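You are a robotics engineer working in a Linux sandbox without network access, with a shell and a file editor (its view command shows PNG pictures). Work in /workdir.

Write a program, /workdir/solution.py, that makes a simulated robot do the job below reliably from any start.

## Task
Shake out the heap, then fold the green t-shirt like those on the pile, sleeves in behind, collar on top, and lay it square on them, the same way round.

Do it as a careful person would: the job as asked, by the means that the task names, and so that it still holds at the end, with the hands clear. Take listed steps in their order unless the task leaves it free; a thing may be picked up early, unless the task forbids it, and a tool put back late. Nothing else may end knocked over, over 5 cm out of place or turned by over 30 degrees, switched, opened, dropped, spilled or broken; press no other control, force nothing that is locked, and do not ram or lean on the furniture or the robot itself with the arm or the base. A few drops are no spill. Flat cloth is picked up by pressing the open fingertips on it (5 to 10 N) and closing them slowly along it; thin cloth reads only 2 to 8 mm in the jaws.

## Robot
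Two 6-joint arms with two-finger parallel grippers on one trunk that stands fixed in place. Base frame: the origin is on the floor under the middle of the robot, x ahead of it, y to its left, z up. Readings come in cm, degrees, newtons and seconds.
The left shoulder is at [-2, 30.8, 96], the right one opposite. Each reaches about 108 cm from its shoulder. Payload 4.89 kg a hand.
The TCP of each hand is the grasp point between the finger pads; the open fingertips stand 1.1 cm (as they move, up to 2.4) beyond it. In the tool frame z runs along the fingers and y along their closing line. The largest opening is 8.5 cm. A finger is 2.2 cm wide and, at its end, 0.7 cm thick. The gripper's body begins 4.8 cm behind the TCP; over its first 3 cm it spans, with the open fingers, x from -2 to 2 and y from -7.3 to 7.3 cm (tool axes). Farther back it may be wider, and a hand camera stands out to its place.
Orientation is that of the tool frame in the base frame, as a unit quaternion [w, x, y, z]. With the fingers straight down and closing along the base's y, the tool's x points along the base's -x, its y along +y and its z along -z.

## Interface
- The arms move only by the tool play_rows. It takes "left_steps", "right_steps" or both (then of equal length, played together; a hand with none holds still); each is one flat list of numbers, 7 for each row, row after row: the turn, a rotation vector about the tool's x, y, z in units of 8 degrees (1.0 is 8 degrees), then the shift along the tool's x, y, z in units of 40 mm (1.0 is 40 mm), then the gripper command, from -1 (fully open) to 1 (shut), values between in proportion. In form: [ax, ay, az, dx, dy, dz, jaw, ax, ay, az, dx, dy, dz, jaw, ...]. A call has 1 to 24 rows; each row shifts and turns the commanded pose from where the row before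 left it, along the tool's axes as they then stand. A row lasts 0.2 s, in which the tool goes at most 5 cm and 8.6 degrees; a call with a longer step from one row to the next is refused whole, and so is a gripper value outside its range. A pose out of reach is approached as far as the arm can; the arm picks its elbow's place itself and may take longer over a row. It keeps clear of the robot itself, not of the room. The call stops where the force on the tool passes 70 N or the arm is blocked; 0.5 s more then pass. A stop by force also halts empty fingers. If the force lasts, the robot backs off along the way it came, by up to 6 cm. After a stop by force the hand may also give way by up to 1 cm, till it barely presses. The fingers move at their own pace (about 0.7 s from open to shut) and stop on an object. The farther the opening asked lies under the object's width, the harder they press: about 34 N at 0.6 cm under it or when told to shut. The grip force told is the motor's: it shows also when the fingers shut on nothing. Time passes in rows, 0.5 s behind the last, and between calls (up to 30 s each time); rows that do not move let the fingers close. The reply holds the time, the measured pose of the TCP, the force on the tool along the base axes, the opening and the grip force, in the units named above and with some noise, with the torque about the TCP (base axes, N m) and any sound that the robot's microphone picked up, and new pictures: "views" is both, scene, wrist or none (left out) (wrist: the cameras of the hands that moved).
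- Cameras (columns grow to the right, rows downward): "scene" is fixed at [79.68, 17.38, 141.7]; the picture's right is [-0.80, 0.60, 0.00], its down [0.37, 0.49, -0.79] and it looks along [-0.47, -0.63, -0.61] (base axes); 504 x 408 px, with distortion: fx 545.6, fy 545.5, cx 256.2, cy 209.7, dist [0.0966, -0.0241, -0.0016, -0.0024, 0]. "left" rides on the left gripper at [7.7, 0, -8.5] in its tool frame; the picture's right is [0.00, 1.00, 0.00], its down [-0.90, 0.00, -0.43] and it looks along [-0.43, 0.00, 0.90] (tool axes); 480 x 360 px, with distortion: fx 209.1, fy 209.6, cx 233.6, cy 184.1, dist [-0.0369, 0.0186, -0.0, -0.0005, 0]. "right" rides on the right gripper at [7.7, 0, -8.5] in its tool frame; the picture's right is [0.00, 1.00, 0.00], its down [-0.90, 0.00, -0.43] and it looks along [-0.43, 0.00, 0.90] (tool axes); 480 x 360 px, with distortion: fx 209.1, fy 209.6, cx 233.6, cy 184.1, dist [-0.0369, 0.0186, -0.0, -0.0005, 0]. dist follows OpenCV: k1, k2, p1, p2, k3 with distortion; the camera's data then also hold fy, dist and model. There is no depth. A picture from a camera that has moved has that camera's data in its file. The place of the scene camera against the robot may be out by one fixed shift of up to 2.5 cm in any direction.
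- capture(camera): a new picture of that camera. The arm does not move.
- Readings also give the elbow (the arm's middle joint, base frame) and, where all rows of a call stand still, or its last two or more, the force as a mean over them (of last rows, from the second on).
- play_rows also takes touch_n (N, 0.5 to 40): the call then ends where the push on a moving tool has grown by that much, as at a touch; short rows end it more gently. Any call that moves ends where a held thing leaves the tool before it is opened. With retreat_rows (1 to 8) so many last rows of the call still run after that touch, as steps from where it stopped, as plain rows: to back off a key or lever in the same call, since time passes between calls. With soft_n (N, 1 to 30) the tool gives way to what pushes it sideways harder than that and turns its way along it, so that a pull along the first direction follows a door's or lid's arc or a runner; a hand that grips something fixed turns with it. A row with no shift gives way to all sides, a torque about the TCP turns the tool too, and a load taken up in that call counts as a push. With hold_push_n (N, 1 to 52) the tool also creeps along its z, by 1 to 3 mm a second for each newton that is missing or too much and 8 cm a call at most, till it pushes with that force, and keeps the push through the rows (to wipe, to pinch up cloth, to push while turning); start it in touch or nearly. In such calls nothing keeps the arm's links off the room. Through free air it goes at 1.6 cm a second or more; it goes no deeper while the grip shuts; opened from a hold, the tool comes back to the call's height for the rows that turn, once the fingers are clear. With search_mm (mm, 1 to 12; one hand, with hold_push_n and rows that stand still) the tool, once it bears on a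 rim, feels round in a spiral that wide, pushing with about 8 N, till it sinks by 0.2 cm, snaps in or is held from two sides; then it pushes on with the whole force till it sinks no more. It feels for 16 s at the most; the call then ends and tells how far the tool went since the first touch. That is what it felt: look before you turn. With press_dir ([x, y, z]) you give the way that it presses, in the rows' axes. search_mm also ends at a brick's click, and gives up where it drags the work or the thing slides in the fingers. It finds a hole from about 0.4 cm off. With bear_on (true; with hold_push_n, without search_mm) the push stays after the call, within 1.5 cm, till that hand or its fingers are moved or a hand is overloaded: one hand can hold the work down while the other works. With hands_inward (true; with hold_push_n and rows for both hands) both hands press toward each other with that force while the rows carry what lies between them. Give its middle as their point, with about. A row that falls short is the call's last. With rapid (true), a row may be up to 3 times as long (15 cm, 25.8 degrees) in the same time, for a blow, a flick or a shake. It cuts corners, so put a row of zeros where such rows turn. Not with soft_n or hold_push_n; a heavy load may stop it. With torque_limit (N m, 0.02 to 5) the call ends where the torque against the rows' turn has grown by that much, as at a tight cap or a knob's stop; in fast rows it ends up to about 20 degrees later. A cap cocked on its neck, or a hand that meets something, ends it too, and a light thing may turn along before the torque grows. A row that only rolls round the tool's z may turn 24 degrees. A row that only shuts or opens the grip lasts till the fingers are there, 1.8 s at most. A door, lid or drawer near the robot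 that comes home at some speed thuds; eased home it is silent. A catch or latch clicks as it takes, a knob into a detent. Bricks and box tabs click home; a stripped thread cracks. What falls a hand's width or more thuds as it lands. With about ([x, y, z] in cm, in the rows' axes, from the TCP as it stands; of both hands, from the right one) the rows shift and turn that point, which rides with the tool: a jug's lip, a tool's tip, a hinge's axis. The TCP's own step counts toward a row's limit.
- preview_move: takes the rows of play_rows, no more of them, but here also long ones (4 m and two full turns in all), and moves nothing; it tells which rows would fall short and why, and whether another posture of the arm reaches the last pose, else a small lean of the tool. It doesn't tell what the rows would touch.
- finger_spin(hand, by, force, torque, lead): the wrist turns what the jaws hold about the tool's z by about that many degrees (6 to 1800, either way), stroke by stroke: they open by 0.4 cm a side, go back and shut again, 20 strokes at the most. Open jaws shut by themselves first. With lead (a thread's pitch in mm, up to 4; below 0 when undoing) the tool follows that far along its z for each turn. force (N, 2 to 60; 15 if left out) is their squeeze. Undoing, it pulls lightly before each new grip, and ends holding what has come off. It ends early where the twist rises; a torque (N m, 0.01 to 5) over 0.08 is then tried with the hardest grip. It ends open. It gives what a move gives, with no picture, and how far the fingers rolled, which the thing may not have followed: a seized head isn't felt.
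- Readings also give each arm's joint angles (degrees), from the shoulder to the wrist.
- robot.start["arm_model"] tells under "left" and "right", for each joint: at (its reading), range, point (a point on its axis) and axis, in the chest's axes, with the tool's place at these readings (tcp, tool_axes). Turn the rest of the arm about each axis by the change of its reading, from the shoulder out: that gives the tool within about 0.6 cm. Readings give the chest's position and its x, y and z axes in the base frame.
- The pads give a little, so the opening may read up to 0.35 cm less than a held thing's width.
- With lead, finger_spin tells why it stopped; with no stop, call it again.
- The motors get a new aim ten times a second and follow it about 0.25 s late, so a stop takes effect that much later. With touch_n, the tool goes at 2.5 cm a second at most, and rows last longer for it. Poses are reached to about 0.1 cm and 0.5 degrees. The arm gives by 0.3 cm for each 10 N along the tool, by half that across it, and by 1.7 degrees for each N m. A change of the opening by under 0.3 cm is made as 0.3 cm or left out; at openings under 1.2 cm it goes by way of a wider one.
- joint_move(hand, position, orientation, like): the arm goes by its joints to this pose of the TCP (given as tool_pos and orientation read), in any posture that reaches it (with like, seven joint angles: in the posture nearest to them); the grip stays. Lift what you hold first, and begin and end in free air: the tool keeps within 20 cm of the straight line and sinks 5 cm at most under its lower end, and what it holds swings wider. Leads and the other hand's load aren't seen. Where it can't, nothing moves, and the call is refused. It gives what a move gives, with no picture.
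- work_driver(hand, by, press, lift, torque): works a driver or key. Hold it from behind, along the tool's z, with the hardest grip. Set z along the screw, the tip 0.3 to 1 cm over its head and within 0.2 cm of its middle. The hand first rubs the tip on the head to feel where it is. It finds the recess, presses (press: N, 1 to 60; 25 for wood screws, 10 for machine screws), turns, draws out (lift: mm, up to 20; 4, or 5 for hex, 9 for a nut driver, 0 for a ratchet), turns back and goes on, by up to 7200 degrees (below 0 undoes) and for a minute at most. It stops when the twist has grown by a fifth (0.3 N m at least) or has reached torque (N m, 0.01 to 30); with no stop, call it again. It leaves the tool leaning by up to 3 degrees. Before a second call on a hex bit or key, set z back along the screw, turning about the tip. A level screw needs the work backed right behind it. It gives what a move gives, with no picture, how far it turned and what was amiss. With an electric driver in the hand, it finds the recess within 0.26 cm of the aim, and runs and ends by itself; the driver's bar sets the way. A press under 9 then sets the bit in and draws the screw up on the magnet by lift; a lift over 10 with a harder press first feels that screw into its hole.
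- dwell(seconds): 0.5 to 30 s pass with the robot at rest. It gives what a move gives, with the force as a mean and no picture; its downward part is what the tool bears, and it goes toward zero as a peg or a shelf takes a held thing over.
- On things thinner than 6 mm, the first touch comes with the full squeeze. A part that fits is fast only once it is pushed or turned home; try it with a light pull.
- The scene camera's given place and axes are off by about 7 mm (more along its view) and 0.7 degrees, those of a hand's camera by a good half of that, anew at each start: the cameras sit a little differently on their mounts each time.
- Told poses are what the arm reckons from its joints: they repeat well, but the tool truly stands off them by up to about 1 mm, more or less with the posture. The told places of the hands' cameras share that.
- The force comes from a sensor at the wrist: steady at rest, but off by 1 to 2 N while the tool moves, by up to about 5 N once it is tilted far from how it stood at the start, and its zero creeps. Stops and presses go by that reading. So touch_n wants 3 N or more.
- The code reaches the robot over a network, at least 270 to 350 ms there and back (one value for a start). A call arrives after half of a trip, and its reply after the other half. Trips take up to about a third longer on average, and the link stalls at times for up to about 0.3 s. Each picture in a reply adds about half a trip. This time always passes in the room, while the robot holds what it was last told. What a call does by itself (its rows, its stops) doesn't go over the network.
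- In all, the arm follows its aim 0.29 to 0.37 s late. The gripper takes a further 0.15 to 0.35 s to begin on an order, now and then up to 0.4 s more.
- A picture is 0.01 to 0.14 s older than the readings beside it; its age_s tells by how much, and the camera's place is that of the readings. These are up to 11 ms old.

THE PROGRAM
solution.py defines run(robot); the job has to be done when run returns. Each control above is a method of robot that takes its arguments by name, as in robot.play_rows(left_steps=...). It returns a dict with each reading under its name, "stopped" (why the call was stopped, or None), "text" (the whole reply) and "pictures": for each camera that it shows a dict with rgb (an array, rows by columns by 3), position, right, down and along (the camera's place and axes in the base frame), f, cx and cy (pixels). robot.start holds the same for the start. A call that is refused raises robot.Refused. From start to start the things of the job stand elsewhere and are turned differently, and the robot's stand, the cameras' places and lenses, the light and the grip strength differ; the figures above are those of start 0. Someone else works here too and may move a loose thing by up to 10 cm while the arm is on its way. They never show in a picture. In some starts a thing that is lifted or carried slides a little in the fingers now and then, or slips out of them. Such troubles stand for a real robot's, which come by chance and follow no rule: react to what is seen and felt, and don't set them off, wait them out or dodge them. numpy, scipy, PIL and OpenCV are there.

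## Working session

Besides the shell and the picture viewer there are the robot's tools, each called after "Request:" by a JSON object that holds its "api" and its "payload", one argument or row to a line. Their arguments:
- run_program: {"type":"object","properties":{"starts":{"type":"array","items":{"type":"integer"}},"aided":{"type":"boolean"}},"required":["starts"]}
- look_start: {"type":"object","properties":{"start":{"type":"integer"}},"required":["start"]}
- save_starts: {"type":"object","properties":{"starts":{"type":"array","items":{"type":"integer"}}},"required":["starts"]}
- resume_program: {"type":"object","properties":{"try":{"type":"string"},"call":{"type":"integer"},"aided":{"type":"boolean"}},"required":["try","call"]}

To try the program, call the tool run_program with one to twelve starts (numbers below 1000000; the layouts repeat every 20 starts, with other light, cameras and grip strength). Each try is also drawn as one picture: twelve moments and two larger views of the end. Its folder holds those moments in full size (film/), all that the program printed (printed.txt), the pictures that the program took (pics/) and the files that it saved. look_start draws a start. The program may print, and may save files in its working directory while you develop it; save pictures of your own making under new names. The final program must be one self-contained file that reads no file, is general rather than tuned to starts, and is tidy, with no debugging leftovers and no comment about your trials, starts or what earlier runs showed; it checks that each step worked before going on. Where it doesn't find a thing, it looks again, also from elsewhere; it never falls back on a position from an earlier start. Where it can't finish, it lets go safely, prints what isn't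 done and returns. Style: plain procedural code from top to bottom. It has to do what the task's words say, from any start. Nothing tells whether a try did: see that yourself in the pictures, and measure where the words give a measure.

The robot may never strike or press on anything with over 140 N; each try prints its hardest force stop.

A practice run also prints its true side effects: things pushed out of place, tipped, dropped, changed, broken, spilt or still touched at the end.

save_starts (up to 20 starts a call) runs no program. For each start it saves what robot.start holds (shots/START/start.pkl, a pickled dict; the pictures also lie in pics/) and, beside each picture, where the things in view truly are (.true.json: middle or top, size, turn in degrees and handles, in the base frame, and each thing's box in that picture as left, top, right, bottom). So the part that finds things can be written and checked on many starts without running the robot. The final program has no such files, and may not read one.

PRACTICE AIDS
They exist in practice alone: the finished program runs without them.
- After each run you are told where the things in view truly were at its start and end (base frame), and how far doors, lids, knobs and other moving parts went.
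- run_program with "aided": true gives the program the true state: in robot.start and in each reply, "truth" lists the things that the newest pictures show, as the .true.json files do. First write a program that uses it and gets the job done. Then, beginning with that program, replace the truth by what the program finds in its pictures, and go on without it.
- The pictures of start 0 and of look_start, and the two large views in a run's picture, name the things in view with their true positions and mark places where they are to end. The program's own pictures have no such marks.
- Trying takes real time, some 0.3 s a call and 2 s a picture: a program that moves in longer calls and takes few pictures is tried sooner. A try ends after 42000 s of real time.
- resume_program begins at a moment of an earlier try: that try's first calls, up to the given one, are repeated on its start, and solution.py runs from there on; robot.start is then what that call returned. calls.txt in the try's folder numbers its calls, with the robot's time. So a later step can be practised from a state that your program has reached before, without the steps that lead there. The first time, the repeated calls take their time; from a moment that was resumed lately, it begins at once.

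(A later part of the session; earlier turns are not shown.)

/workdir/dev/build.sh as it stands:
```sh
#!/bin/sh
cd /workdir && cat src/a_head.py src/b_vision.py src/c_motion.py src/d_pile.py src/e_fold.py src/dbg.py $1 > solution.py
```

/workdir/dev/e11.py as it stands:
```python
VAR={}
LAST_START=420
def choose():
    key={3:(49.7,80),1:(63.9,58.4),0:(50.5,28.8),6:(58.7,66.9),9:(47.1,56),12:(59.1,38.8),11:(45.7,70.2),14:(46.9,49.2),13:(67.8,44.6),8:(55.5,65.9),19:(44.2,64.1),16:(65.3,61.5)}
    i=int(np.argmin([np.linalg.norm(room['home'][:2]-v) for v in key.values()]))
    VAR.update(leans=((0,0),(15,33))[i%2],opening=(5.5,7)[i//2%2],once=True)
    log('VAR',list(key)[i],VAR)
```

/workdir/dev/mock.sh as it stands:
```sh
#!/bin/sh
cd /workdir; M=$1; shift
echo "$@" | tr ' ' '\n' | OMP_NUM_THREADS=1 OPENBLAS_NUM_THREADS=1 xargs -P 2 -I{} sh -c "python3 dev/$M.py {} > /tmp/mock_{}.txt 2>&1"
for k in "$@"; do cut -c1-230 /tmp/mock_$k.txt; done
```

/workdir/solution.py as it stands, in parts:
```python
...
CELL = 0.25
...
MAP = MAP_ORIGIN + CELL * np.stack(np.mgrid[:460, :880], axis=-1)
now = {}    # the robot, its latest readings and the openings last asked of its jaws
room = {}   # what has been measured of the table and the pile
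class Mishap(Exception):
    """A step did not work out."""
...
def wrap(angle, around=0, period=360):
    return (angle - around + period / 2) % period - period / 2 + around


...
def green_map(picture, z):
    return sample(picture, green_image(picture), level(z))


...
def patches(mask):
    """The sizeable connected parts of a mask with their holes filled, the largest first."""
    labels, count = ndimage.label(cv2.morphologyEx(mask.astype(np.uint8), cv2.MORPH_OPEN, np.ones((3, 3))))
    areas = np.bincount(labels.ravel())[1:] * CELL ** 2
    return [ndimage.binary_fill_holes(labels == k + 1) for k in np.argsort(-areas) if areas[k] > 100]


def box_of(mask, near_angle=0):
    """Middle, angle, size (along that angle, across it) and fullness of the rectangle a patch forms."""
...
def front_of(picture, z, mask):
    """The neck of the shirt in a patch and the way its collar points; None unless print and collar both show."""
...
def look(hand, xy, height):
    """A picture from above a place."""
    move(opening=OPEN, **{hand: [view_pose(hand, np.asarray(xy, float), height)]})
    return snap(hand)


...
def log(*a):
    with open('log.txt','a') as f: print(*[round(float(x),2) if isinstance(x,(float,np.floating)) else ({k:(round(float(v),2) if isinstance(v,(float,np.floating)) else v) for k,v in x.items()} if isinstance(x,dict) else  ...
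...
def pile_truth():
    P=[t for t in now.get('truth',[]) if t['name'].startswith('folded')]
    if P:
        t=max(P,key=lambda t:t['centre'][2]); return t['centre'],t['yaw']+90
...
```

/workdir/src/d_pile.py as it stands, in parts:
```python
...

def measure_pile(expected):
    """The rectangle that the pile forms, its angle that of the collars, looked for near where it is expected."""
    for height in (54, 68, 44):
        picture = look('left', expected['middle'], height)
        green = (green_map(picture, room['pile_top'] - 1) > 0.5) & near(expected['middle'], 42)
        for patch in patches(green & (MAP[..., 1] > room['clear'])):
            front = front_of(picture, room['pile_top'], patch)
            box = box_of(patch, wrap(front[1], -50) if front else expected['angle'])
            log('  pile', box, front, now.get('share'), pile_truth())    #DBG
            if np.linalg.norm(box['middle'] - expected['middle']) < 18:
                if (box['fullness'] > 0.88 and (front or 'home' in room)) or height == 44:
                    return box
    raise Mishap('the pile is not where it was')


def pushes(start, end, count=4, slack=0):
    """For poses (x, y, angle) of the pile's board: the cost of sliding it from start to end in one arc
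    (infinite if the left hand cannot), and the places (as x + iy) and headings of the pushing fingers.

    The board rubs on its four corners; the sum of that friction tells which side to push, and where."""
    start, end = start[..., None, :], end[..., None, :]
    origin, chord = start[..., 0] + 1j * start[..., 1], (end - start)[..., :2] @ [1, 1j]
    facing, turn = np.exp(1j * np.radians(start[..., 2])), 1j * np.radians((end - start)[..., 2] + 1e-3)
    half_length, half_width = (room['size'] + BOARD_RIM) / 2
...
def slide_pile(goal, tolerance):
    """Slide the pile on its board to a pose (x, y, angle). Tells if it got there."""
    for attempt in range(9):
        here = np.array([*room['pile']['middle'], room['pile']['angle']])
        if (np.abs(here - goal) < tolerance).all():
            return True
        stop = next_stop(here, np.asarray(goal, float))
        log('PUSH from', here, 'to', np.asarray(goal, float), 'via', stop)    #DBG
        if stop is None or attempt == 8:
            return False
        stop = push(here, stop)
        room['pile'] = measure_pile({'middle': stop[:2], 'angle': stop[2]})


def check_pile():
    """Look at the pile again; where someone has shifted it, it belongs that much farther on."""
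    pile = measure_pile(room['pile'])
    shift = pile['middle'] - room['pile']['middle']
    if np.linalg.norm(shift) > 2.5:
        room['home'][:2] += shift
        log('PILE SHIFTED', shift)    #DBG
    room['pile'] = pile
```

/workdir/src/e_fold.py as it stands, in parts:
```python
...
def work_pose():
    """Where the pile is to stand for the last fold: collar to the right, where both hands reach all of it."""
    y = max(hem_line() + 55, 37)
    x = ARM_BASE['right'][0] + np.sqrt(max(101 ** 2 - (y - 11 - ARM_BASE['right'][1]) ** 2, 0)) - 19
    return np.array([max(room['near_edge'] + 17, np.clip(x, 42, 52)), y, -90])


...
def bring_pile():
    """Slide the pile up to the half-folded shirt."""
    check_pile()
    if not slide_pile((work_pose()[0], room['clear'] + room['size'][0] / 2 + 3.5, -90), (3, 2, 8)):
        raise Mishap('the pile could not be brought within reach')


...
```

```bash
cd /workdir && python3 - <<'EOF'
p='src/d_pile.py'; s=open(p).read()
old=s[s.index("def measure_pile("):s.index("def pushes(")]
s=s.replace(old,'''def measure_pile(expected):
    """The rectangle that the pile forms, its angle that of the collars, looked for near where it is expected."""
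    middle = expected['middle']
    for height in (54, 68, 44):
        picture = look('left', middle, height)
        found = patches((green_map(picture, room['pile_top'] - 1) > 0.5) & (MAP[..., 1] > room['clear']))
        found = [patch for patch in found if patch.sum() * CELL ** 2 > 500]
        if found:
            patch = min(found, key=lambda patch: np.linalg.norm(MAP[patch].mean(axis=0) - middle))
            front = front_of(picture, room['pile_top'], patch)
            box = box_of(patch, wrap(front[1], -50) if front else expected['angle'])
            log('  pile', box, front, now.get('share'), pile_truth())    #DBG
            sure = box['fullness'] > 0.88 and (front or 'home' in room)
            if np.linalg.norm(box['middle'] - middle) < 12 and (sure or height == 44):
                return box
            middle = box['middle']
    raise Mishap('the pile is not where it was')


''')
old=s[s.index("def check_pile("):]
s=s.replace(old,'''def find_pile():
    room['pile'] = measure_pile(room['pile'])
''')
s=s.replace('''        room['pile'] = measure_pile({'middle': stop[:2], 'angle': stop[2]})
''','''        room['pile'] = measure_pile({'middle': stop[:2], 'angle': stop[2]})
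''')
open(p,'w').write(s)
p='src/e_fold.py'; s=open(p).read()
s=s.replace('''    """Slide the pile up to the half-folded shirt."""
    check_pile()
''','''    """Slide the pile up to the half-folded shirt. Where someone has shifted it, it belongs that much farther on."""
    before = room['pile']['middle']
    find_pile()
    if np.linalg.norm(room['pile']['middle'] - before) > 2.5:
        room['home'][:2] += room['pile']['middle'] - before
        log('PILE SHIFTED', room['pile']['middle'] - before)    #DBG
''')
s=s.replace("check_pile","find_pile").replace("np.clip(x, 42, 52)","np.clip(x, 44, 52)").replace("3.5, -90), (3, 2, 8))","3.5, -90), (2, 2, 7))")
open(p,'w').write(s)
EOF
dev/build.sh dev/e11.py; dev/mock.sh m11 3 11 10 8 7 19 | grep -v "clear': ((3\.\|clear': ((4\.\|clear': ((2\."; for F in "inspect:1 push:3"; do echo "== $F"; FAIL="$F" dev/mock.sh m11 0 3 13 14 | grep -v "clear': ((3\.\|clear': ((4\.\|clear': ((2\.\|injected in [a-z_]*$\|fold_across', 8"; done; grep -n "sspan\|check_pile\|green_maps" solution.py
```

```text
  start 3 [('fold_across', 843), ('pinch', 439)] {'clear': ((0.9), 'upper', 'w2')}
  start 3 [('fold_across', 848)] {'left j6': (-174, ([ 81.,  41., 108.]))}
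  start 3 [('fold_sides', 917)] {'clear': ((1.2), 'shoulder', 'hand')}
  start 3 [('release', 454), ('set_jaws', 416)] {'clear': ((1.2), 'shoulder', 'hand')}
  start 3 [('fold_sides', 919), ('release', 455)] {'clear': ((1.2), 'shoulder', 'hand')}
3 t 379 112 [] 8
  start 11 [('lay_flat', 814)] {'wall': ((1.6), 'right', 'fingers')}
  start 11 [('fold_sides', 919), ('release', 455)] {'clear': ((1.6), 'shoulder', 'knuckles')}
11 t 324 96 [] 5
10 t 320 96 [] 5
8 t 331 98 [] 5
7 t 321 96 [] 5
  start 19 [('lay_flat', 814)] {'wall': ((1.7), 'right', 'fingers')}
19 t 338 101 [] 6
== inspect:1 push:3
0 t 630 187 ['MISHAP injected in inspect t 289.8 | l [57.36, 38.63, 120.29] F[0.0, 0.0, 0.0] gap 8.5 g 0', 'MISHAP injected in push t 346.6 | l [51.3, 39.25, 75.35] F[0.0, 0.0, 0.0] gap 8.5 g 0 | r '] 9
  start 3 [('fold_sides', 917)] {'clear': ((1.2), 'shoulder', 'hand')}
  start 3 [('release', 454), ('set_jaws', 416)] {'clear': ((1.2), 'shoulder', 'hand')}
  start 3 [('fold_sides', 919), ('release', 455)] {'clear': ((1.2), 'shoulder', 'hand')}
3 t 652 196 ['MISHAP injected in inspect t 308.2 | l [49.9, 59.28, 120.29] F[0.0, 0.0, 0.0] gap 8.5 g 0 ', 'MISHAP injected in push t 364.8 | l [44.3, 73.24, 75.35] F[0.0, 0.0, 0.0] gap 8.5 g 0 | r '] 10
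13 t 607 185 ['MISHAP injected in inspect t 287.5 | l [62.21, 39.24, 120.29] F[0.0, 0.0, 0.0] gap 8.5 g 0', 'MISHAP injected in push t 344.8 | l [56.54, 39.28, 75.35] F[0.0, 0.0, 0.0] gap 8.5 g 0 | r'] 8
  start 14 [('lay_flat', 814)] {'wall': ((1.7), 'right', 'fingers')}
  start 14 [('lay_flat', 814)] {'wall': ((1.7), 'right', 'fingers')}
14 t 609 184 ['MISHAP injected in inspect t 286.9 | l [57.69, 40.59, 120.3] F[0.0, 0.0, 0.0] gap 8.5 g 0 ', 'MISHAP injected in push t 344.7 | l [52.17, 47.11, 75.35] F[0.0, 0.0, 0.0] gap 8.5 g 0 | r'] 8
```

```bash
cd /workdir && sed -i 's/^LAST_START=420/LAST_START=300/' dev/e11.py && dev/build.sh dev/e11.py && python3 -c "import solution"
```

```text
(no output)
```

Request:
{"api": "run_program", "payload": {
  "starts": [23,21,20,26,29,32,31,34,33,28,39,36],
  "aided": true
}}

```text
start 23: the program ran to its end; ended at 319 s after 118 calls; force stops 0; side effects: pile board was pushed out of place; picture: runs/016_start23/film.png
truly, at the start (base frame, cm): green t-shirt middle [56.8, 19.2, 78.1], its own corners (two of the hem, then the upper outer ends) [[68.8, 13.8, 74.3], [54.3, 17.6, 74.2], [69.8, 25.0, 74.1], [61.9, 9.7, 74.1]], the middle of its top edge [45.8, 26.8, 74.8], 13% lying open
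truly, at the end (base frame, cm): green t-shirt middle [61.9, 20.6, 77.2], its own corners (two of the hem, then the upper outer ends) [[51.2, 12.7, 77.0], [62.2, 13.5, 74.2], [60.5, 25.4, 74.1], [56.7, 16.9, 81.4]], the middle of its top edge [52.3, 24.5, 74.5], 17% lying open
The shirt is not folded neatly on the pile: stopped in row 10 (left hand): the held thing left the tool; the commanded pose is now the measured one.
The pile is not back where it stood: the pile is not back in its place.

start 21: the program ran to its end; ended at 421 s after 137 calls; force stops 0; side effects: none; picture: runs/016_start21/film.png
truly, at the start (base frame, cm): green t-shirt middle [77.7, -8.2, 78.1], its own corners (two of the hem, then the upper outer ends) [[90.8, -7.0, 74.3], [76.3, -10.7, 74.2], [86.3, 3.2, 74.2], [86.8, -14.0, 74.1]], the middle of its top edge [64.5, -6.9, 74.8], 13% lying open
truly, at the end (base frame, cm): green t-shirt middle [62.3, 58.7, 80.1], its own corners (two of the hem, then the upper outer ends) [[73.9, 64.1, 79.1], [75.9, 55.1, 79.3], [65.6, 62.6, 80.1], [68.4, 58.2, 78.9]], the middle of its top edge [81.1, 60.8, 79.0], 30% lying open; folded green t-shirt middle [64.0, 58.3, 77.8], turned -74.0 degrees; folded green t-shirt middle [64.2, 58.8, 75.9], turned -75.0 degrees; shirt board middle [64.5, 58.7, 74.4], turned -74.0 degrees

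start 20: the program ran to its end; ended at 404 s after 134 calls; force stops 0; side effects: none; picture: runs/016_start20/film.png
truly, at the start (base frame, cm): green t-shirt middle [56.3, -37.7, 78.1], its own corners (two of the hem, then the upper outer ends) [[69.4, -39.4, 74.3], [54.5, -39.9, 74.2], [67.2, -28.4, 74.2], [64.0, -45.4, 74.1]], the middle of its top edge [43.7, -33.6, 74.7], 13% lying open
truly, at the end (base frame, cm): green t-shirt middle [48.6, 28.3, 79.9], its own corners (two of the hem, then the upper outer ends) [[59.0, 32.7, 79.0], [66.2, 24.8, 79.1], [54.1, 32.8, 79.8], [53.0, 25.7, 78.9]], the middle of its top edge [66.4, 32.9, 79.0], 31% lying open
The shirt is not folded neatly on the pile: the folded shirt does not lie smooth and square on the pile.

start 26: the program ran to its end; ended at 414 s after 137 calls; force stops 0; side effects: none; picture: runs/016_start26/film.png
truly, at the start (base frame, cm): green t-shirt middle [61.1, 2.9, 78.1], its own corners (two of the hem, then the upper outer ends) [[74.0, 0.6, 74.3], [59.1, 0.7, 74.2], [72.3, 11.7, 74.1], [68.4, -5.1, 74.1]], the middle of its top edge [48.6, 7.5, 74.8], 13% lying open; folded green t-shirt middle [58.7, 66.8, 77.8], turned -100.0 degrees; folded green t-shirt middle [59.1, 67.2, 75.9], turned -102.0 degrees
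truly, at the end (base frame, cm): green t-shirt middle [56.3, 67.0, 80.2], its own corners (two of the hem, then the upper outer ends) [[66.7, 64.7, 79.0], [66.1, 61.0, 79.4], [63.3, 73.0, 80.0], [62.0, 62.3, 78.9]], the middle of its top edge [73.2, 60.4, 79.0], 29% lying open; folded green t-shirt middle [58.1, 65.5, 77.8], turned -101.0 degrees; folded green t-shirt middle [58.5, 65.8, 75.9], turned -103.0 degrees; shirt board middle [58.6, 65.6, 74.4], turned -102.0 degrees
The shirt is not folded neatly on the pile: the collar does not show on top of the folded shirt.

start 29: the program ran to its end; ended at 485 s after 159 calls; force stops 0; side effects: none; picture: runs/016_start29/film.png
truly, at the start (base frame, cm): green t-shirt middle [51.3, -4.8, 78.1], its own corners (two of the hem, then the upper outer ends) [[63.8, -8.8, 74.3], [49.1, -6.7, 74.2], [63.7, 2.4, 74.1], [57.4, -13.7, 74.1]], the middle of its top edge [39.6, 1.5, 74.8], 13% lying open
truly, at the end (base frame, cm): green t-shirt middle [45.5, 54.9, 80.2], its own corners (two of the hem, then the upper outer ends) [[56.0, 59.1, 79.0], [58.0, 46.2, 79.7], [50.3, 59.1, 80.5], [53.2, 53.4, 78.9]], the middle of its top edge [62.0, 58.7, 79.0], 28% lying open; folded green t-shirt middle [47.0, 56.3, 77.8], turned -80.0 degrees; folded green t-shirt middle [47.2, 56.7, 75.9], turned -81.0 degrees; shirt board middle [47.4, 56.5, 74.4], turned -81.0 degrees
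The shirt is not folded neatly on the pile: the collar does not show on top of the folded shirt.

start 32: the program ran to its end; ended at 413 s after 130 calls; force stops 0; side effects: none; picture: runs/016_start32/film.png
truly, at the start (base frame, cm): green t-shirt middle [62.9, -19.6, 78.1], its own corners (two of the hem, then the upper outer ends) [[76.1, -20.1, 74.3], [61.3, -22.0, 74.2], [73.0, -9.4, 74.1], [71.2, -26.6, 74.1]], the middle of its top edge [50.0, -16.6, 74.8], 13% lying open; folded green t-shirt middle [59.1, 38.8, 77.8], turned -73.0 degrees
truly, at the end (base frame, cm): green t-shirt middle [57.6, 38.0, 80.0], its own corners (two of the hem, then the upper outer ends) [[69.6, 46.1, 79.0], [71.4, 37.6, 79.2], [58.8, 42.9, 79.6], [65.0, 38.5, 78.9]], the middle of its top edge [75.8, 41.3, 79.0], 30% lying open

start 31: the program ran to its end; ended at 380 s after 125 calls; force stops 0; side effects: none; picture: runs/016_start31/film.png
truly, at the start (base frame, cm): green t-shirt middle [60.8, 13.3, 78.1], its own corners (two of the hem, then the upper outer ends) [[73.5, 16.9, 74.3], [59.9, 10.5, 74.2], [67.2, 26.1, 74.2], [70.8, 9.2, 74.1]], the middle of its top edge [47.5, 12.2, 74.8], 13% lying open; folded green t-shirt middle [45.7, 70.2, 77.8], turned -98.0 degrees; folded green t-shirt middle [46.1, 70.5, 75.9], turned -100.0 degrees; shirt board middle [46.3, 70.3, 74.4], turned -99.0 degrees
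truly, at the end (base frame, cm): green t-shirt middle [44.2, 71.0, 80.0], its own corners (two of the hem, then the upper outer ends) [[54.5, 72.7, 79.2], [55.9, 60.3, 79.8], [51.5, 72.8, 79.8], [49.8, 67.9, 78.9]], the middle of its top edge [61.0, 68.1, 79.9], 30% lying open; folded green t-shirt middle [46.1, 69.6, 77.8], turned -96.0 degrees; shirt board middle [46.6, 69.7, 74.4], turned -97.0 degrees
The shirt is not folded neatly on the pile: the folded shirt does not lie smooth and square on the pile.

start 34: the program ran to its end; ended at 372 s after 124 calls; force stops 0; side effects: none; picture: runs/016_start34/film.png
truly, at the start (base frame, cm): green t-shirt middle [59.5, -4.2, 78.1], its own corners (two of the hem, then the upper outer ends) [[72.5, -6.8, 74.3], [57.5, -6.3, 74.2], [71.0, 4.3, 74.1], [66.7, -12.4, 74.1]], the middle of its top edge [47.2, 0.7, 74.8], 13% lying open; folded green t-shirt middle [46.9, 49.1, 77.8], turned -91.0 degrees
truly, at the end (base frame, cm): green t-shirt middle [45.2, 48.9, 80.4], its own corners (two of the hem, then the upper outer ends) [[55.1, 46.3, 79.0], [59.1, 43.7, 79.1], [51.1, 53.9, 79.5], [51.1, 45.0, 78.9]], the middle of its top edge [64.1, 48.2, 79.0], 29% lying open; shirt board middle [48.5, 48.7, 74.4], turned -91.0 degrees

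start 33: the program ran to its end; ended at 397 s after 129 calls; force stops 0; side effects: none; picture: runs/016_start33/film.png
truly, at the start (base frame, cm): green t-shirt middle [78.5, -20.5, 78.1], its own corners (two of the hem, then the upper outer ends) [[91.1, -24.3, 74.3], [76.3, -22.4, 74.2], [90.8, -13.1, 74.2], [84.8, -29.3, 74.1]], the middle of its top edge [66.7, -14.4, 74.8], 13% lying open
truly, at the end (base frame, cm): green t-shirt middle [65.4, 44.6, 80.0], its own corners (two of the hem, then the upper outer ends) [[76.5, 50.1, 79.0], [81.6, 41.7, 79.0], [68.9, 49.0, 80.0], [71.7, 43.3, 78.9]], the middle of its top edge [83.2, 48.4, 79.0], 30% lying open

start 28: the program ran to its end; ended at 432 s after 141 calls; force stops 0; side effects: none; picture: runs/016_start28/film.png
truly, at the start (base frame, cm): green t-shirt middle [71.4, 9.3, 78.1], its own corners (two of the hem, then the upper outer ends) [[84.5, 7.7, 74.3], [69.6, 7.0, 74.2], [82.3, 18.6, 74.1], [79.1, 1.7, 74.1]], the middle of its top edge [58.8, 13.3, 74.7], 13% lying open; folded green t-shirt middle [55.5, 65.9, 77.8], turned -96.0 degrees; folded green t-shirt middle [55.9, 66.2, 75.9], turned -98.0 degrees; shirt board middle [56.0, 66.0, 74.4], turned -97.0 degrees
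truly, at the end (base frame, cm): green t-shirt middle [52.1, 65.2, 80.0], its own corners (two of the hem, then the upper outer ends) [[67.0, 68.9, 79.0], [65.3, 59.9, 79.0], [57.1, 69.7, 80.2], [57.3, 63.0, 78.9]], the middle of its top edge [70.0, 61.0, 79.0], 30% lying open; folded green t-shirt middle [54.3, 65.0, 77.8], turned -95.0 degrees; shirt board middle [54.8, 65.1, 74.4], turned -96.0 degrees
The shirt is not folded neatly on the pile: the folded shirt does not lie smooth and square on the pile.

start 39: the program ran to its end; ended at 402 s after 129 calls; force stops 0; side effects: none; picture: runs/016_start39/film.png
truly, at the start (base frame, cm): green t-shirt middle [58.2, -0.6, 78.1], its own corners (two of the hem, then the upper outer ends) [[71.1, 2.3, 74.3], [57.2, -3.4, 74.2], [65.3, 11.8, 74.2], [68.0, -5.2, 74.1]], the middle of its top edge [45.0, -1.1, 74.8], 13% lying open
truly, at the end (base frame, cm): green t-shirt middle [41.5, 63.4, 80.3], its own corners (two of the hem, then the upper outer ends) [[49.6, 63.5, 79.0], [54.6, 58.7, 80.0], [48.3, 67.7, 80.3], [46.3, 59.9, 78.9]], the middle of its top edge [60.3, 63.4, 79.6], 30% lying open; shirt board middle [45.1, 62.9, 74.4], turned -87.0 degrees

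start 36: the program ran to its end; ended at 409 s after 138 calls; force stops 0; side effects: none; picture: runs/016_start36/film.png
truly, at the start (base frame, cm): green t-shirt middle [71.1, -1.0, 78.1], its own corners (two of the hem, then the upper outer ends) [[84.0, 1.4, 74.3], [70.0, -3.7, 74.2], [78.6, 11.1, 74.1], [80.7, -6.0, 74.1]], the middle of its top edge [57.8, -1.0, 74.8], 13% lying open
truly, at the end (base frame, cm): green t-shirt middle [64.4, 62.9, 79.9], its own corners (two of the hem, then the upper outer ends) [[82.6, 63.3, 79.0], [76.0, 58.7, 78.9], [65.4, 71.2, 80.9], [74.5, 61.3, 79.3]], the middle of its top edge [78.4, 50.9, 79.0], 29% lying open; folded green t-shirt middle [64.5, 61.8, 77.8], turned -108.0 degrees; shirt board middle [65.1, 61.9, 74.4], turned -109.0 degrees
The shirt is not folded neatly on the pile: the collar does not show on top of the folded shirt.
```

```bash
cd /workdir && for k in 23 21 20 26 29 32 31 34 33 28 39 36; do echo "== $k"; grep -E "^VAR|MISHAP|let_go|^STACK|^   neck|^HALF|^FLAT|^over|^laid|T over|T stacked" runs/016_start$k/log.txt | cut -c1-250; done
```

```text
== 23
VAR 3 {'leans': (0, 0), 'opening': 5.5, 'once': True}
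FLAT -23.07 18.96 [(np.float64(-65.7678967806943), np.float64(-2.24294067532195)), (np.float64(-65.33023552780006), np.float64(-0.5553654195300939)), (np.float64(-64.64259147432628), np.float64(-2.638059503152968))]
MISHAP the left hand fell short t 226.8 | l [78.25, 35.18, 88.45] F[-0.1, -0.2, -0.1] gap 0.35 g 22.8 | r [41.91, 29.22, 90.08] F[1.7, -0.2, 0.9] gap 0.4 g 22.4
let_go failed t 230.6 | l [78.2, 36.59, 92.26] F[0.2, -0.4, 0.2] gap 2.97 g 0.1 | r [41.91, 29.23, 90.06] F[1.7, -0.1, 0.5] gap 0.4 g 23.0
let_go failed t 233.4 | l [77.95, 38.04, 96.09] F[0.0, -0.4, -0.6] gap 2.97 g 0.0 | r [41.92, 29.23, 90.06] F[1.4, -0.2, 1.1] gap 0.4 g 23.0
MISHAP stopped in row 10 (left hand): the held thing left the tool; the commanded pose is now the measured one t 283.7 | l [62.53, 27.73, 170.68] F[-0.5, 0.5, -1.5] gap 0.0 g 18.1 | r [60.0, 17.0, 93.16] F[2.6, -0.4, 1.4] gap 0.35 g 22.5
MISHAP the pile is not back in its place t 310.5 | l [47.88, 61.93, 115.96] F[0.1, -0.3, 0.1] gap 8.51 g 0.0 | r [47.88, -34.97, 115.88] F[0.7, -0.4, -0.5] gap 8.47 g 0.0
MISHAP the pile is not back in its place t 314.1 | l [48.57, 94.0, 118.33] F[0.2, -0.1, -0.2] gap 8.51 g 0.0 | r [47.91, -34.96, 115.89] F[0.5, -0.2, -0.1] gap 8.47 g 0.1
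== 21
VAR 1 {'leans': (15, 33), 'opening': 5.5, 'once': True}
FLAT -23.19 22.35 [(np.float64(-66.07531542410048), np.float64(-2.5416736453329274)), (np.float64(-65.08950930412347), np.float64(-0.8059490380499823)), (np.float64(-63.85373035504447), np.float64(-2.5919585037576316))]
HALF [(np.float64(-34.090835926833364), np.float64(-2.542267075273712)), (np.float64(-33.92110290141073), np.float64(-0.11220000474298178)), (np.float64(-34.01223385014789), np.float64(0.32337382605590764)), (np.float64(-34.49028433430771), np.float6
over t 344.8 | l [46.49, 54.55, 134.74] F[0.0, -0.1, 0.2] gap 0.44 g 24.3 | r [47.44, 26.14, 134.66] F[1.4, 0.3, -2.7] gap 0.72 g 13.2
   T over own [[45.5, 26.8, 95.1], [47.1, 28.2, 126.4], [43.4, 35.6, 113.0], [48.6, 33.6, 88.0]] neck [49.7, 21.9, 123.3] open 0.08 top 135.0 corners [[41.6, 53.9, 124.9], [48.9, 20.4, 130.1], [50.9, 20.3, 115.7], [50.8, 55.2, 98.0]]
laid t 353.9 | l [40.33, 54.8, 83.06] F[0.6, -0.6, 0.8] gap 0.44 g 24.4 | r [41.52, 25.98, 83.03] F[2.4, 0.1, -1.0] gap 0.72 g 13.7
   T stacked own [[55.6, 27.5, 79.0], [46.4, 27.9, 79.3], [56.3, 35.9, 80.2], [51.4, 34.3, 78.9]] neck [50.6, 21.4, 79.0] open 0.3 top 83.1 corners [[39.5, 56.1, 80.7], [38.4, 23.4, 80.7], [68.0, 24.5, 79.5], [64.1, 57.0, 81.3]]
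STACK (array([51.46, 21.85]), np.float64(-90.37849678810163)) (np.float64(0.975), np.float64(0.15), np.float32(62.793602)) ([52.6, 38.5, 77.8], -89.0)
   neck [-0.08 -1.89] turn -2.44 out [-1.33 -0.79] [2.03 1.64] rough 0.31
== 20
VAR 0 {'leans': (0, 0), 'opening': 7, 'once': True}
FLAT -23.15 22.08 [(np.float64(-66.16025515005117), np.float64(-1.9004920229814766)), (np.float64(-65.32262808875724), np.float64(0.15027645540596207)), (np.float64(-64.96686056491484), np.float64(-1.8066976881837329))]
HALF [(np.float64(-34.214125408170446), np.float64(-1.5638166570479168)), (np.float64(-34.4739539878249), np.float64(0.13468789764062958)), (np.float64(-34.8481350472571), np.float64(-0.13038608688404021)), (np.float64(-34.723640566861256), np.float6
over t 307.3 | l [46.7, 57.0, 134.22] F[0.0, -0.2, 0.0] gap 0.67 g 12.7 | r [47.6, 28.6, 134.35] F[0.8, 0.5, -2.0] gap 0.67 g 16.0
   T over own [[47.2, 31.6, 92.7], [48.0, 28.6, 127.7], [44.0, 36.8, 115.3], [48.8, 39.1, 86.1]] neck [50.4, 25.6, 121.1] open 0.07 top 135.5 corners [[43.4, 55.9, 127.6], [49.7, 23.4, 113.6], [52.4, 23.9, 128.7], [51.7, 58.7, 100.3]]
laid t 316.4 | l [40.56, 56.97, 82.56] F[1.1, -1.0, 0.8] gap 0.67 g 12.9 | r [41.74, 28.37, 82.65] F[1.0, 0.6, 0.8] gap 0.67 g 15.9
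   T stacked own [[55.3, 32.4, 79.0], [46.0, 26.9, 79.2], [56.4, 37.2, 79.7], [49.6, 39.7, 78.9]] neck [54.0, 25.1, 79.0] open 0.3 top 82.3 corners [[38.2, 57.7, 81.5], [40.0, 25.3, 80.7], [68.6, 28.6, 79.9], [66.0, 61.3, 80.5]]
STACK (array([53.3 , 25.24]), np.float64(-85.85878005673126)) (np.float64(1.0), np.float64(0.25), np.float32(47.75251)) ([53.3, 40.9, 77.8], -89.0)
   neck [-1.07  0.18] turn 2.36 out [-3.04 -1.68] [1.45 1.11] rough 0.69
MISHAP the folded shirt does not lie smooth and square on the pile t 335.3 | l [52.58, 71.72, 108.89] F[0.4, -0.1, -0.4] gap 8.51 g 0.2 | r [47.8, -60.26, 115.73] F[0.4, -0.2, -0.2] gap 8.51 g 0.1
== 26
VAR 6 {'leans': (15, 33), 'opening': 7, 'once': True}
FLAT -22.91 20.2 [(np.float64(-65.62527167917949), np.float64(-2.2546077184346975)), (np.float64(-64.47355716670806), np.float64(-0.35351642416310186)), (np.float64(-63.57163491483667), np.float64(-2.5204280172876525))]
HALF [(np.float64(-34.0120068874691), np.float64(-2.8681378941528854)), (np.float64(-34.543190703952206), np.float64(-0.16208298397493914)), (np.float64(-35.06325629169954), np.float64(0.197702473166442)), (np.float64(-34.63151374312988), np.float64(
over t 312.4 | l [45.33, 59.71, 134.6] F[0.0, -0.6, -1.1] gap 0.57 g 3.8 | r [45.76, 30.13, 134.69] F[-0.7, -1.2, -0.3] gap 0.49 g 33.2
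   T over own [[41.7, 34.4, 96.0], [45.4, 33.8, 123.8], [41.2, 39.3, 111.8], [45.7, 38.1, 88.7]] neck [48.8, 27.3, 124.3] open 0.09 top 135.0 corners [[39.6, 58.9, 125.4], [45.7, 25.5, 129.9], [49.1, 24.9, 116.8], [51.0, 59.6, 100.2]]
laid t 321.7 | l [41.24, 59.66, 83.08] F[0.6, 0.0, 0.3] gap 0.57 g 4.2 | r [41.77, 30.09, 83.01] F[-0.1, -0.2, 1.3] gap 0.49 g 33.8
   T stacked own [[53.1, 34.7, 79.0], [49.4, 34.6, 79.4], [60.5, 39.8, 80.0], [49.7, 38.8, 78.9]] neck [50.2, 27.5, 79.0] open 0.28 top 83.2 corners [[39.8, 60.7, 80.7], [39.3, 27.5, 81.3], [65.5, 27.9, 79.9], [66.7, 59.1, 81.0]]
STACK None (np.float64(0.75), np.float64(0.275), np.float32(49.275745)) ([52.1, 43.3, 77.8], -89.0)
MISHAP the collar does not show on top of the folded shirt t 340.2 | l [52.32, 73.47, 108.98] F[-0.2, 0.4, -0.5] gap 8.53 g 0.1 | r [48.08, -34.87, 116.17] F[0.5, -0.1, 0.3] gap 8.53 g 0.1
== 29
VAR 9 {'leans': (0, 0), 'opening': 5.5, 'once': True}
FLAT -22.58 22.72 [(np.float64(-66.282864372075), np.float64(-2.9752570519196255)), (np.float64(-65.16870656939611), np.float64(-0.6341954123803084)), (np.float64(-63.764762564038065), np.float64(-2.5306456706743607))]
HALF [(np.float64(-34.63123522541362), np.float64(-2.9888218430248354)), (np.float64(-35.045471434140914), np.float64(-0.03298411974261363)), (np.float64(-35.200373413624554), np.float64(0.01923200513739688)), (np.float64(-34.74233270163785), np.floa
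over t 350.4 | l [47.09, 56.01, 134.34] F[0.5, -0.6, -0.6] gap 0.72 g 9.9 | r [47.9, 29.76, 134.35] F[-1.4, 0.0, -1.1] gap 0.76 g 17.8
   T over own [[47.9, 30.1, 93.4], [48.4, 32.2, 131.8], [44.1, 35.1, 116.1], [49.4, 35.2, 87.2]] neck [47.6, 28.0, 120.9] open 0.08 top 136.1 corners [[46.2, 57.7, 132.5], [47.6, 25.6, 132.0], [55.0, 29.0, 108.3], [47.7, 57.7, 130.2]]
laid t 359.7 | l [40.3, 56.02, 82.62] F[0.3, 0.4, 0.2] gap 0.72 g 9.6 | r [41.29, 29.44, 82.63] F[0.7, 0.4, 0.6] gap 0.72 g 17.7
   T stacked own [[55.3, 30.8, 79.0], [42.3, 30.7, 79.6], [56.1, 36.4, 80.6], [50.0, 34.4, 78.9]] neck [53.9, 25.0, 79.0] open 0.28 top 84.0 corners [[39.1, 57.9, 80.8], [39.6, 24.5, 81.3], [69.9, 30.4, 80.1], [64.0, 58.0, 81.3]]
STACK None (np.float64(0.675), np.float64(0.425), np.float32(62.878426)) ([53.8, 40.2, 77.8], -89.0)
MISHAP the collar does not show on top of the folded shirt t 377.6 | l [52.69, 70.51, 108.93] F[0.3, 0.0, -0.7] gap 8.51 g 0.1 | r [48.02, -35.7, 115.78] F[-0.3, 0.1, -0.1] gap 8.51 g 0.0
== 32
VAR 12 {'leans': (15, 33), 'opening': 5.5, 'once': True}
FLAT -23.1 22.4 [(np.float64(-66.31666416064505), np.float64(-2.567092331418704)), (np.float64(-66.32170048214107), np.float64(-0.571206590048574)), (np.float64(-65.57624029508793), np.float64(-2.325746302362487))]
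HALF [(np.float64(-34.44615305672321), np.float64(-2.616538978390315)), (np.float64(-34.61603878015237), np.float64(-0.2575964827815439)), (np.float64(-34.688951585426466), np.float64(-0.24316041505296093)), (np.float64(-34.263086656733186), np.float
over t 332.3 | l [46.83, 55.69, 134.73] F[0.9, 1.0, -1.2] gap 0.44 g 42.7 | r [47.84, 26.59, 134.72] F[-0.5, -0.9, -0.4] gap 0.48 g 42.5
   T over own [[46.4, 26.6, 94.9], [47.9, 28.2, 124.6], [43.5, 37.8, 112.6], [50.1, 33.7, 86.7]] neck [48.6, 22.6, 122.7] open 0.08 top 134.7 corners [[42.8, 56.6, 125.7], [48.1, 20.2, 115.2], [49.5, 20.9, 130.5], [49.8, 56.0, 97.2]]
laid t 341.9 | l [40.24, 55.3, 83.04] F[2.2, 1.2, 0.3] gap 0.44 g 42.7 | r [41.15, 26.27, 83.1] F[0.4, -1.0, 0.7] gap 0.48 g 42.6
   T stacked own [[57.5, 26.8, 79.0], [48.8, 27.6, 79.4], [57.7, 37.9, 79.6], [51.6, 33.4, 78.9]] neck [51.0, 22.3, 79.0] open 0.3 top 83.2 corners [[38.9, 56.7, 81.1], [39.5, 23.3, 81.1], [67.6, 24.0, 80.4], [65.1, 55.8, 82.1]]
STACK (array([51.01, 21.53]), np.float64(-92.7242088965765)) (np.float64(0.925), np.float64(0.25), np.float32(55.957787)) ([52.9, 39.7, 77.8], -89.0)
   neck [ 0.87 -2.23] turn -4.49 out [-0.22 -0.97] [2.39 1.72] rough 0.0
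== 31
VAR 11 {'leans': (0, 0), 'opening': 7, 'once': True}
FLAT -22.94 20.84 [(np.float64(-66.03213817140748), np.float64(-2.2443237307649753)), (np.float64(-65.5075065579502), np.float64(-0.7198394773044778)), (np.float64(-64.9828749444929), np.float64(-2.4706264713659603))]
HALF [(np.float64(-34.61064052197135), np.float64(-3.345275452952562)), (np.float64(-35.01436159505736), np.float64(-0.5000644814012599)), (np.float64(-35.072050192466925), np.float64(-0.2629759557029366)), (np.float64(-35.12973878987649), np.float64
over t 298.4 | l [37.57, 70.64, 134.56] F[0.3, -1.1, -0.8] gap 0.7 g 11.7 | r [38.24, 42.88, 134.73] F[0.0, -0.6, 0.0] gap 0.61 g 9.2
   T over own [[39.2, 46.5, 96.0], [37.0, 45.8, 129.6], [33.9, 48.0, 115.5], [39.0, 49.7, 89.2]] neck [37.1, 41.6, 123.2] open 0.08 top 136.4 corners [[34.4, 70.6, 126.2], [38.3, 39.1, 115.9], [42.8, 40.6, 131.3], [42.6, 70.8, 101.6]]
laid t 307.7 | l [33.61, 70.5, 83.0] F[1.2, -0.7, 0.4] gap 0.7 g 11.4 | r [33.92, 42.92, 83.11] F[0.5, 0.2, 0.8] gap 0.61 g 8.9
   T stacked own [[48.5, 46.9, 79.2], [36.3, 43.9, 79.7], [48.1, 49.9, 79.7], [43.1, 50.9, 78.9]] neck [44.7, 39.9, 79.9] open 0.3 top 84.5 corners [[32.4, 72.6, 80.5], [32.3, 38.9, 80.8], [60.5, 40.1, 80.0], [58.8, 72.3, 82.6]]
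STACK (array([45.09, 37.72]), np.float64(-91.01500325377272)) (np.float64(0.875), np.float64(0.275), np.float32(44.58462)) ([44.4, 54.8, 77.8], -89.0)
   neck [0.49 0.1 ] turn -2.33 out [-2.14 -0.51] [0.86 2.71] rough 2.81
MISHAP the folded shirt does not lie smooth and square on the pile t 327.8 | l [44.42, 85.44, 108.93] F[-0.1, -0.5, -0.4] gap 8.48 g 0.0 | r [47.84, -34.91, 116.0] F[-0.5, 0.6, 0.7] gap 8.51 g 0.1
== 34
VAR 14 {'leans': (15, 33), 'opening': 7, 'once': True}
FLAT -23.07 21.7 [(np.float64(-65.84265412373986), np.float64(-2.585649905838387)), (np.float64(-64.7602935695716), np.float64(-0.4876344260619918)), (np.float64(-63.92006441865449), np.float64(-2.1551230474295107))]
HALF [(np.float64(-34.592927993398185), np.float64(-3.059908345609679)), (np.float64(-34.73708948218125), np.float64(-0.6632326860681277)), (np.float64(-34.70015944997222), np.float64(-0.30104964408393703)), (np.float64(-34.5875174018667), np.float64
over t 294.8 | l [45.72, 55.81, 134.56] F[-2.0, 0.6, -0.7] gap 0.53 g 25.9 | r [46.47, 24.86, 134.77] F[-0.4, 0.9, 0.4] gap 0.49 g 35.4
   T over own [[39.7, 32.4, 95.1], [45.6, 27.6, 124.4], [42.7, 36.3, 113.2], [48.6, 36.2, 86.1]] neck [46.3, 23.1, 121.2] open 0.09 top 134.9 corners [[45.7, 21.0, 113.6], [48.0, 21.3, 128.8], [51.9, 56.1, 99.5], [41.2, 55.2, 125.5]]
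laid t 304.3 | l [41.16, 55.44, 83.01] F[-1.5, 0.8, 0.8] gap 0.53 g 26.0 | r [41.99, 24.91, 83.11] F[0.3, 1.0, 1.1] gap 0.49 g 36.1
   T stacked own [[51.4, 32.3, 79.0], [48.9, 28.2, 79.2], [59.0, 36.4, 79.5], [50.0, 36.3, 78.9]] neck [53.4, 23.3, 79.0] open 0.29 top 84.6 corners [[40.4, 57.4, 81.8], [40.5, 23.9, 81.2], [68.1, 25.2, 79.6], [66.3, 54.9, 81.9]]
STACK (array([52.58, 22.52]), np.float64(-88.83984351858535)) (np.float64(0.975), np.float64(0.275), np.float32(52.8752)) ([53.5, 39.4, 77.8], -89.0)
   neck [ 0.02 -0.56] turn -0.29 out [-1.39 -0.45] [1.24 1.11] rough 1.62
== 33
VAR 13 {'leans': (0, 0), 'opening': 5.5, 'once': True}
FLAT -22.85 21.85 [(np.float64(-65.67065500933957), np.float64(-2.161264604189323)), (np.float64(-65.3513916265729), np.float64(-0.34534406522127215)), (np.float64(-64.28379966570554), np.float64(-2.138391428109649))]
HALF [(np.float64(-34.14270921497852), np.float64(-2.443939901141423)), (np.float64(-34.02666614445143), np.float64(-0.24378325349552574)), (np.float64(-33.87115048478688), np.float64(-0.25139982380893355)), (np.float64(-33.67853693287017), np.float6
over t 322.2 | l [49.54, 55.14, 134.66] F[0.6, -1.2, 0.0] gap 0.48 g 42.2 | r [50.77, 26.67, 134.87] F[0.1, -1.2, -1.1] gap 0.6 g 26.0
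   T over own [[50.2, 28.6, 93.9], [51.2, 29.2, 127.1], [45.2, 36.5, 114.0], [52.0, 35.1, 87.3]] neck [54.3, 24.6, 123.1] open 0.07 top 135.7 corners [[44.6, 53.2, 128.5], [50.8, 25.3, 133.4], [55.6, 22.4, 115.6], [53.4, 56.3, 99.2]]
laid t 331.6 | l [43.53, 55.05, 83.27] F[1.3, -0.9, 0.6] gap 0.48 g 41.8 | r [44.67, 26.44, 83.11] F[0.3, 0.0, -0.3] gap 0.6 g 26.0
   T stacked own [[59.1, 29.8, 79.0], [49.5, 26.9, 79.0], [59.9, 37.4, 80.1], [53.7, 36.1, 78.9]] neck [55.8, 23.8, 79.0] open 0.3 top 83.1 corners [[42.4, 56.4, 81.3], [43.4, 24.5, 82.0], [72.0, 26.4, 78.9], [70.4, 58.0, 80.7]]
STACK (array([56.59, 23.8 ]), np.float64(-88.65032978958097)) (np.float64(0.975), np.float64(0.3), np.float32(42.62121)) ([55.9, 39.8, 77.8], -89.0)
   neck [-0.38 -0.19] turn -0.94 out [-1.18 -1.02] [0.88 1.79] rough 0.0
== 28
VAR 8 {'leans': (15, 33), 'opening': 5.5, 'once': True}
FLAT -22.93 21.96 [(np.float64(-65.77478796535394), np.float64(-2.6197633331125787)), (np.float64(-65.01009629361513), np.float64(-0.654293327520273)), (np.float64(-64.49511893454377), np.float64(-2.898121715161625))]
HALF [(np.float64(-34.08870791057495), np.float64(-3.302948240980232)), (np.float64(-34.104812163796396), np.float64(-0.6432829781310291)), (np.float64(-33.87554661623297), np.float64(-0.2182290569347987)), (np.float64(-33.54838688185313), np.float64
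over t 328.0 | l [45.0, 64.65, 134.83] F[0.3, -0.4, -0.4] gap 0.51 g 30.2 | r [46.1, 36.47, 134.88] F[-2.9, 0.4, -2.0] gap 0.68 g 8.9
   T over own [[44.1, 35.6, 97.6], [46.0, 38.0, 123.5], [42.2, 45.2, 112.4], [49.3, 45.0, 87.8]] neck [45.2, 33.7, 123.3] open 0.08 top 135.5 corners [[39.5, 64.3, 124.7], [44.2, 31.7, 115.8], [47.9, 31.5, 129.8], [49.1, 65.2, 99.4]]
laid t 338.1 | l [39.64, 64.99, 83.03] F[1.4, -0.8, 1.1] gap 0.51 g 30.7 | r [40.56, 36.44, 83.0] F[-0.5, 1.0, -0.2] gap 0.72 g 9.0
   T stacked own [[57.7, 36.6, 79.0], [48.5, 37.2, 79.0], [57.4, 46.5, 80.3], [50.9, 45.6, 78.9]] neck [50.1, 32.7, 79.0] open 0.29 top 83.2 corners [[38.2, 66.5, 80.6], [38.6, 33.2, 81.4], [67.8, 35.8, 79.6], [65.4, 66.5, 81.7]]
STACK (array([49.72, 32.34]), np.float64(-91.38167858499244)) (np.float64(0.975), np.float64(0.2), np.float32(52.82888)) ([52.5, 48.8, 77.8], -89.0)
   neck [-0.33 -2.71] turn -3.0 out [-1.64 -1.13] [0.8  1.15] rough 0.0
MISHAP the folded shirt does not lie smooth and square on the pile t 358.6 | l [51.99, 79.03, 109.02] F[0.5, 0.3, -0.2] gap 8.47 g 0.1 | r [47.83, -34.96, 115.89] F[0.0, 0.5, 0.1] gap 8.51 g 0.1
== 39
VAR 19 {'leans': (0, 0), 'opening': 7, 'once': True}
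FLAT -22.93 21.61 [(np.float64(-65.4479571781474), np.float64(-2.4152729277741622)), (np.float64(-64.97090108906153), np.float64(-0.44546420793410196)), (np.float64(-63.24397089963317), np.float64(-2.4823488988467637))]
HALF [(np.float64(-34.480029052421514), np.float64(-2.714329922226798)), (np.float64(-34.67900557478829), np.float64(-0.3898094677649036)), (np.float64(-34.57723363721529), np.float64(0.0032784031211272563)), (np.float64(-33.97573671733573), np.float
over t 320.7 | l [45.26, 60.17, 134.71] F[0.1, -0.1, -1.9] gap 0.64 g 14.2 | r [46.02, 31.92, 134.85] F[-0.7, 1.8, -1.3] gap 0.52 g 22.9
   T over own [[41.4, 39.2, 96.4], [46.6, 35.1, 126.6], [43.6, 39.2, 114.6], [48.7, 41.5, 88.0]] neck [43.7, 30.5, 122.5] open 0.08 top 135.9 corners [[43.6, 28.4, 115.0], [47.4, 28.2, 127.8], [51.7, 60.2, 100.8], [40.9, 59.6, 125.7]]
laid t 332.2 | l [41.0, 60.16, 82.92] F[1.4, -0.2, -0.6] gap 0.64 g 13.8 | r [42.03, 32.07, 83.07] F[0.3, 0.7, -0.3] gap 0.52 g 23.2
   T stacked own [[53.5, 39.4, 79.0], [48.5, 34.6, 80.0], [57.7, 40.6, 80.4], [50.0, 42.9, 78.9]] neck [53.0, 28.8, 79.5] open 0.29 top 84.5 corners [[39.3, 62.4, 79.8], [40.7, 28.8, 81.0], [68.3, 30.9, 80.0], [66.8, 62.7, 80.6]]
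STACK (array([52.92, 28.16]), np.float64(-86.33327086429966)) (np.float64(1.0), np.float64(0.225), np.float32(46.69658)) ([52.8, 44.4, 77.8], -89.0)
   neck [-0.39 -0.06] turn 1.8 out [-2.33 -0.55] [1.05 1.57] rough 1.31
== 36
VAR 16 {'leans': (15, 33), 'opening': 7, 'once': True}
FLAT -22.85 20.68 [(np.float64(-65.65505913803798), np.float64(-2.3729759583085874)), (np.float64(-64.4330227897345), np.float64(-0.4114243647234352)), (np.float64(-63.457491523191585), np.float64(-2.1995113551778016))]
HALF [(np.float64(-33.78675110684821), np.float64(-3.058555533883661)), (np.float64(-33.453017980271404), np.float64(-0.6565441638971926)), (np.float64(-33.12730396391848), np.float64(-0.49455045679964194)), (np.float64(-33.07980320314043), np.float6
over t 313.2 | l [48.53, 60.67, 134.7] F[0.2, -1.0, -0.4] gap 0.68 g 7.8 | r [49.28, 30.32, 134.86] F[-0.9, -1.6, 0.0] gap 0.6 g 19.2
   T over own [[47.8, 27.2, 100.3], [47.5, 32.5, 120.3], [45.2, 46.2, 110.0], [51.4, 34.8, 91.5]] neck [50.5, 28.8, 128.0] open 0.08 top 135.2 corners [[45.3, 61.7, 126.3], [48.7, 25.3, 121.0], [48.7, 25.3, 121.0], [48.8, 62.4, 133.1]]
laid t 323.1 | l [43.87, 60.64, 82.97] F[0.7, -1.3, 1.6] gap 0.68 g 7.9 | r [44.92, 30.2, 83.1] F[-1.3, -1.6, 0.8] gap 0.6 g 19.4
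   T stacked own [[63.2, 28.2, 79.0], [56.7, 33.0, 78.9], [65.0, 47.1, 81.0], [58.7, 35.1, 79.3]] neck [50.0, 28.2, 79.0] open 0.29 top 82.7 corners [[42.7, 61.5, 82.1], [43.8, 26.5, 80.7], [70.9, 27.9, 80.4], [71.1, 58.4, 79.8]]
STACK None (np.float64(0.775), np.float64(0.425), np.float32(47.47041)) ([55.9, 44.8, 77.8], -89.0)
MISHAP the collar does not show on top of the folded shirt t 341.7 | l [55.42, 75.53, 108.95] F[-0.1, -0.3, -0.1] gap 8.52 g 0.1 | r [48.08, -34.9, 116.05] F[-0.6, -0.1, -1.4] gap 8.52 g 0.1
```

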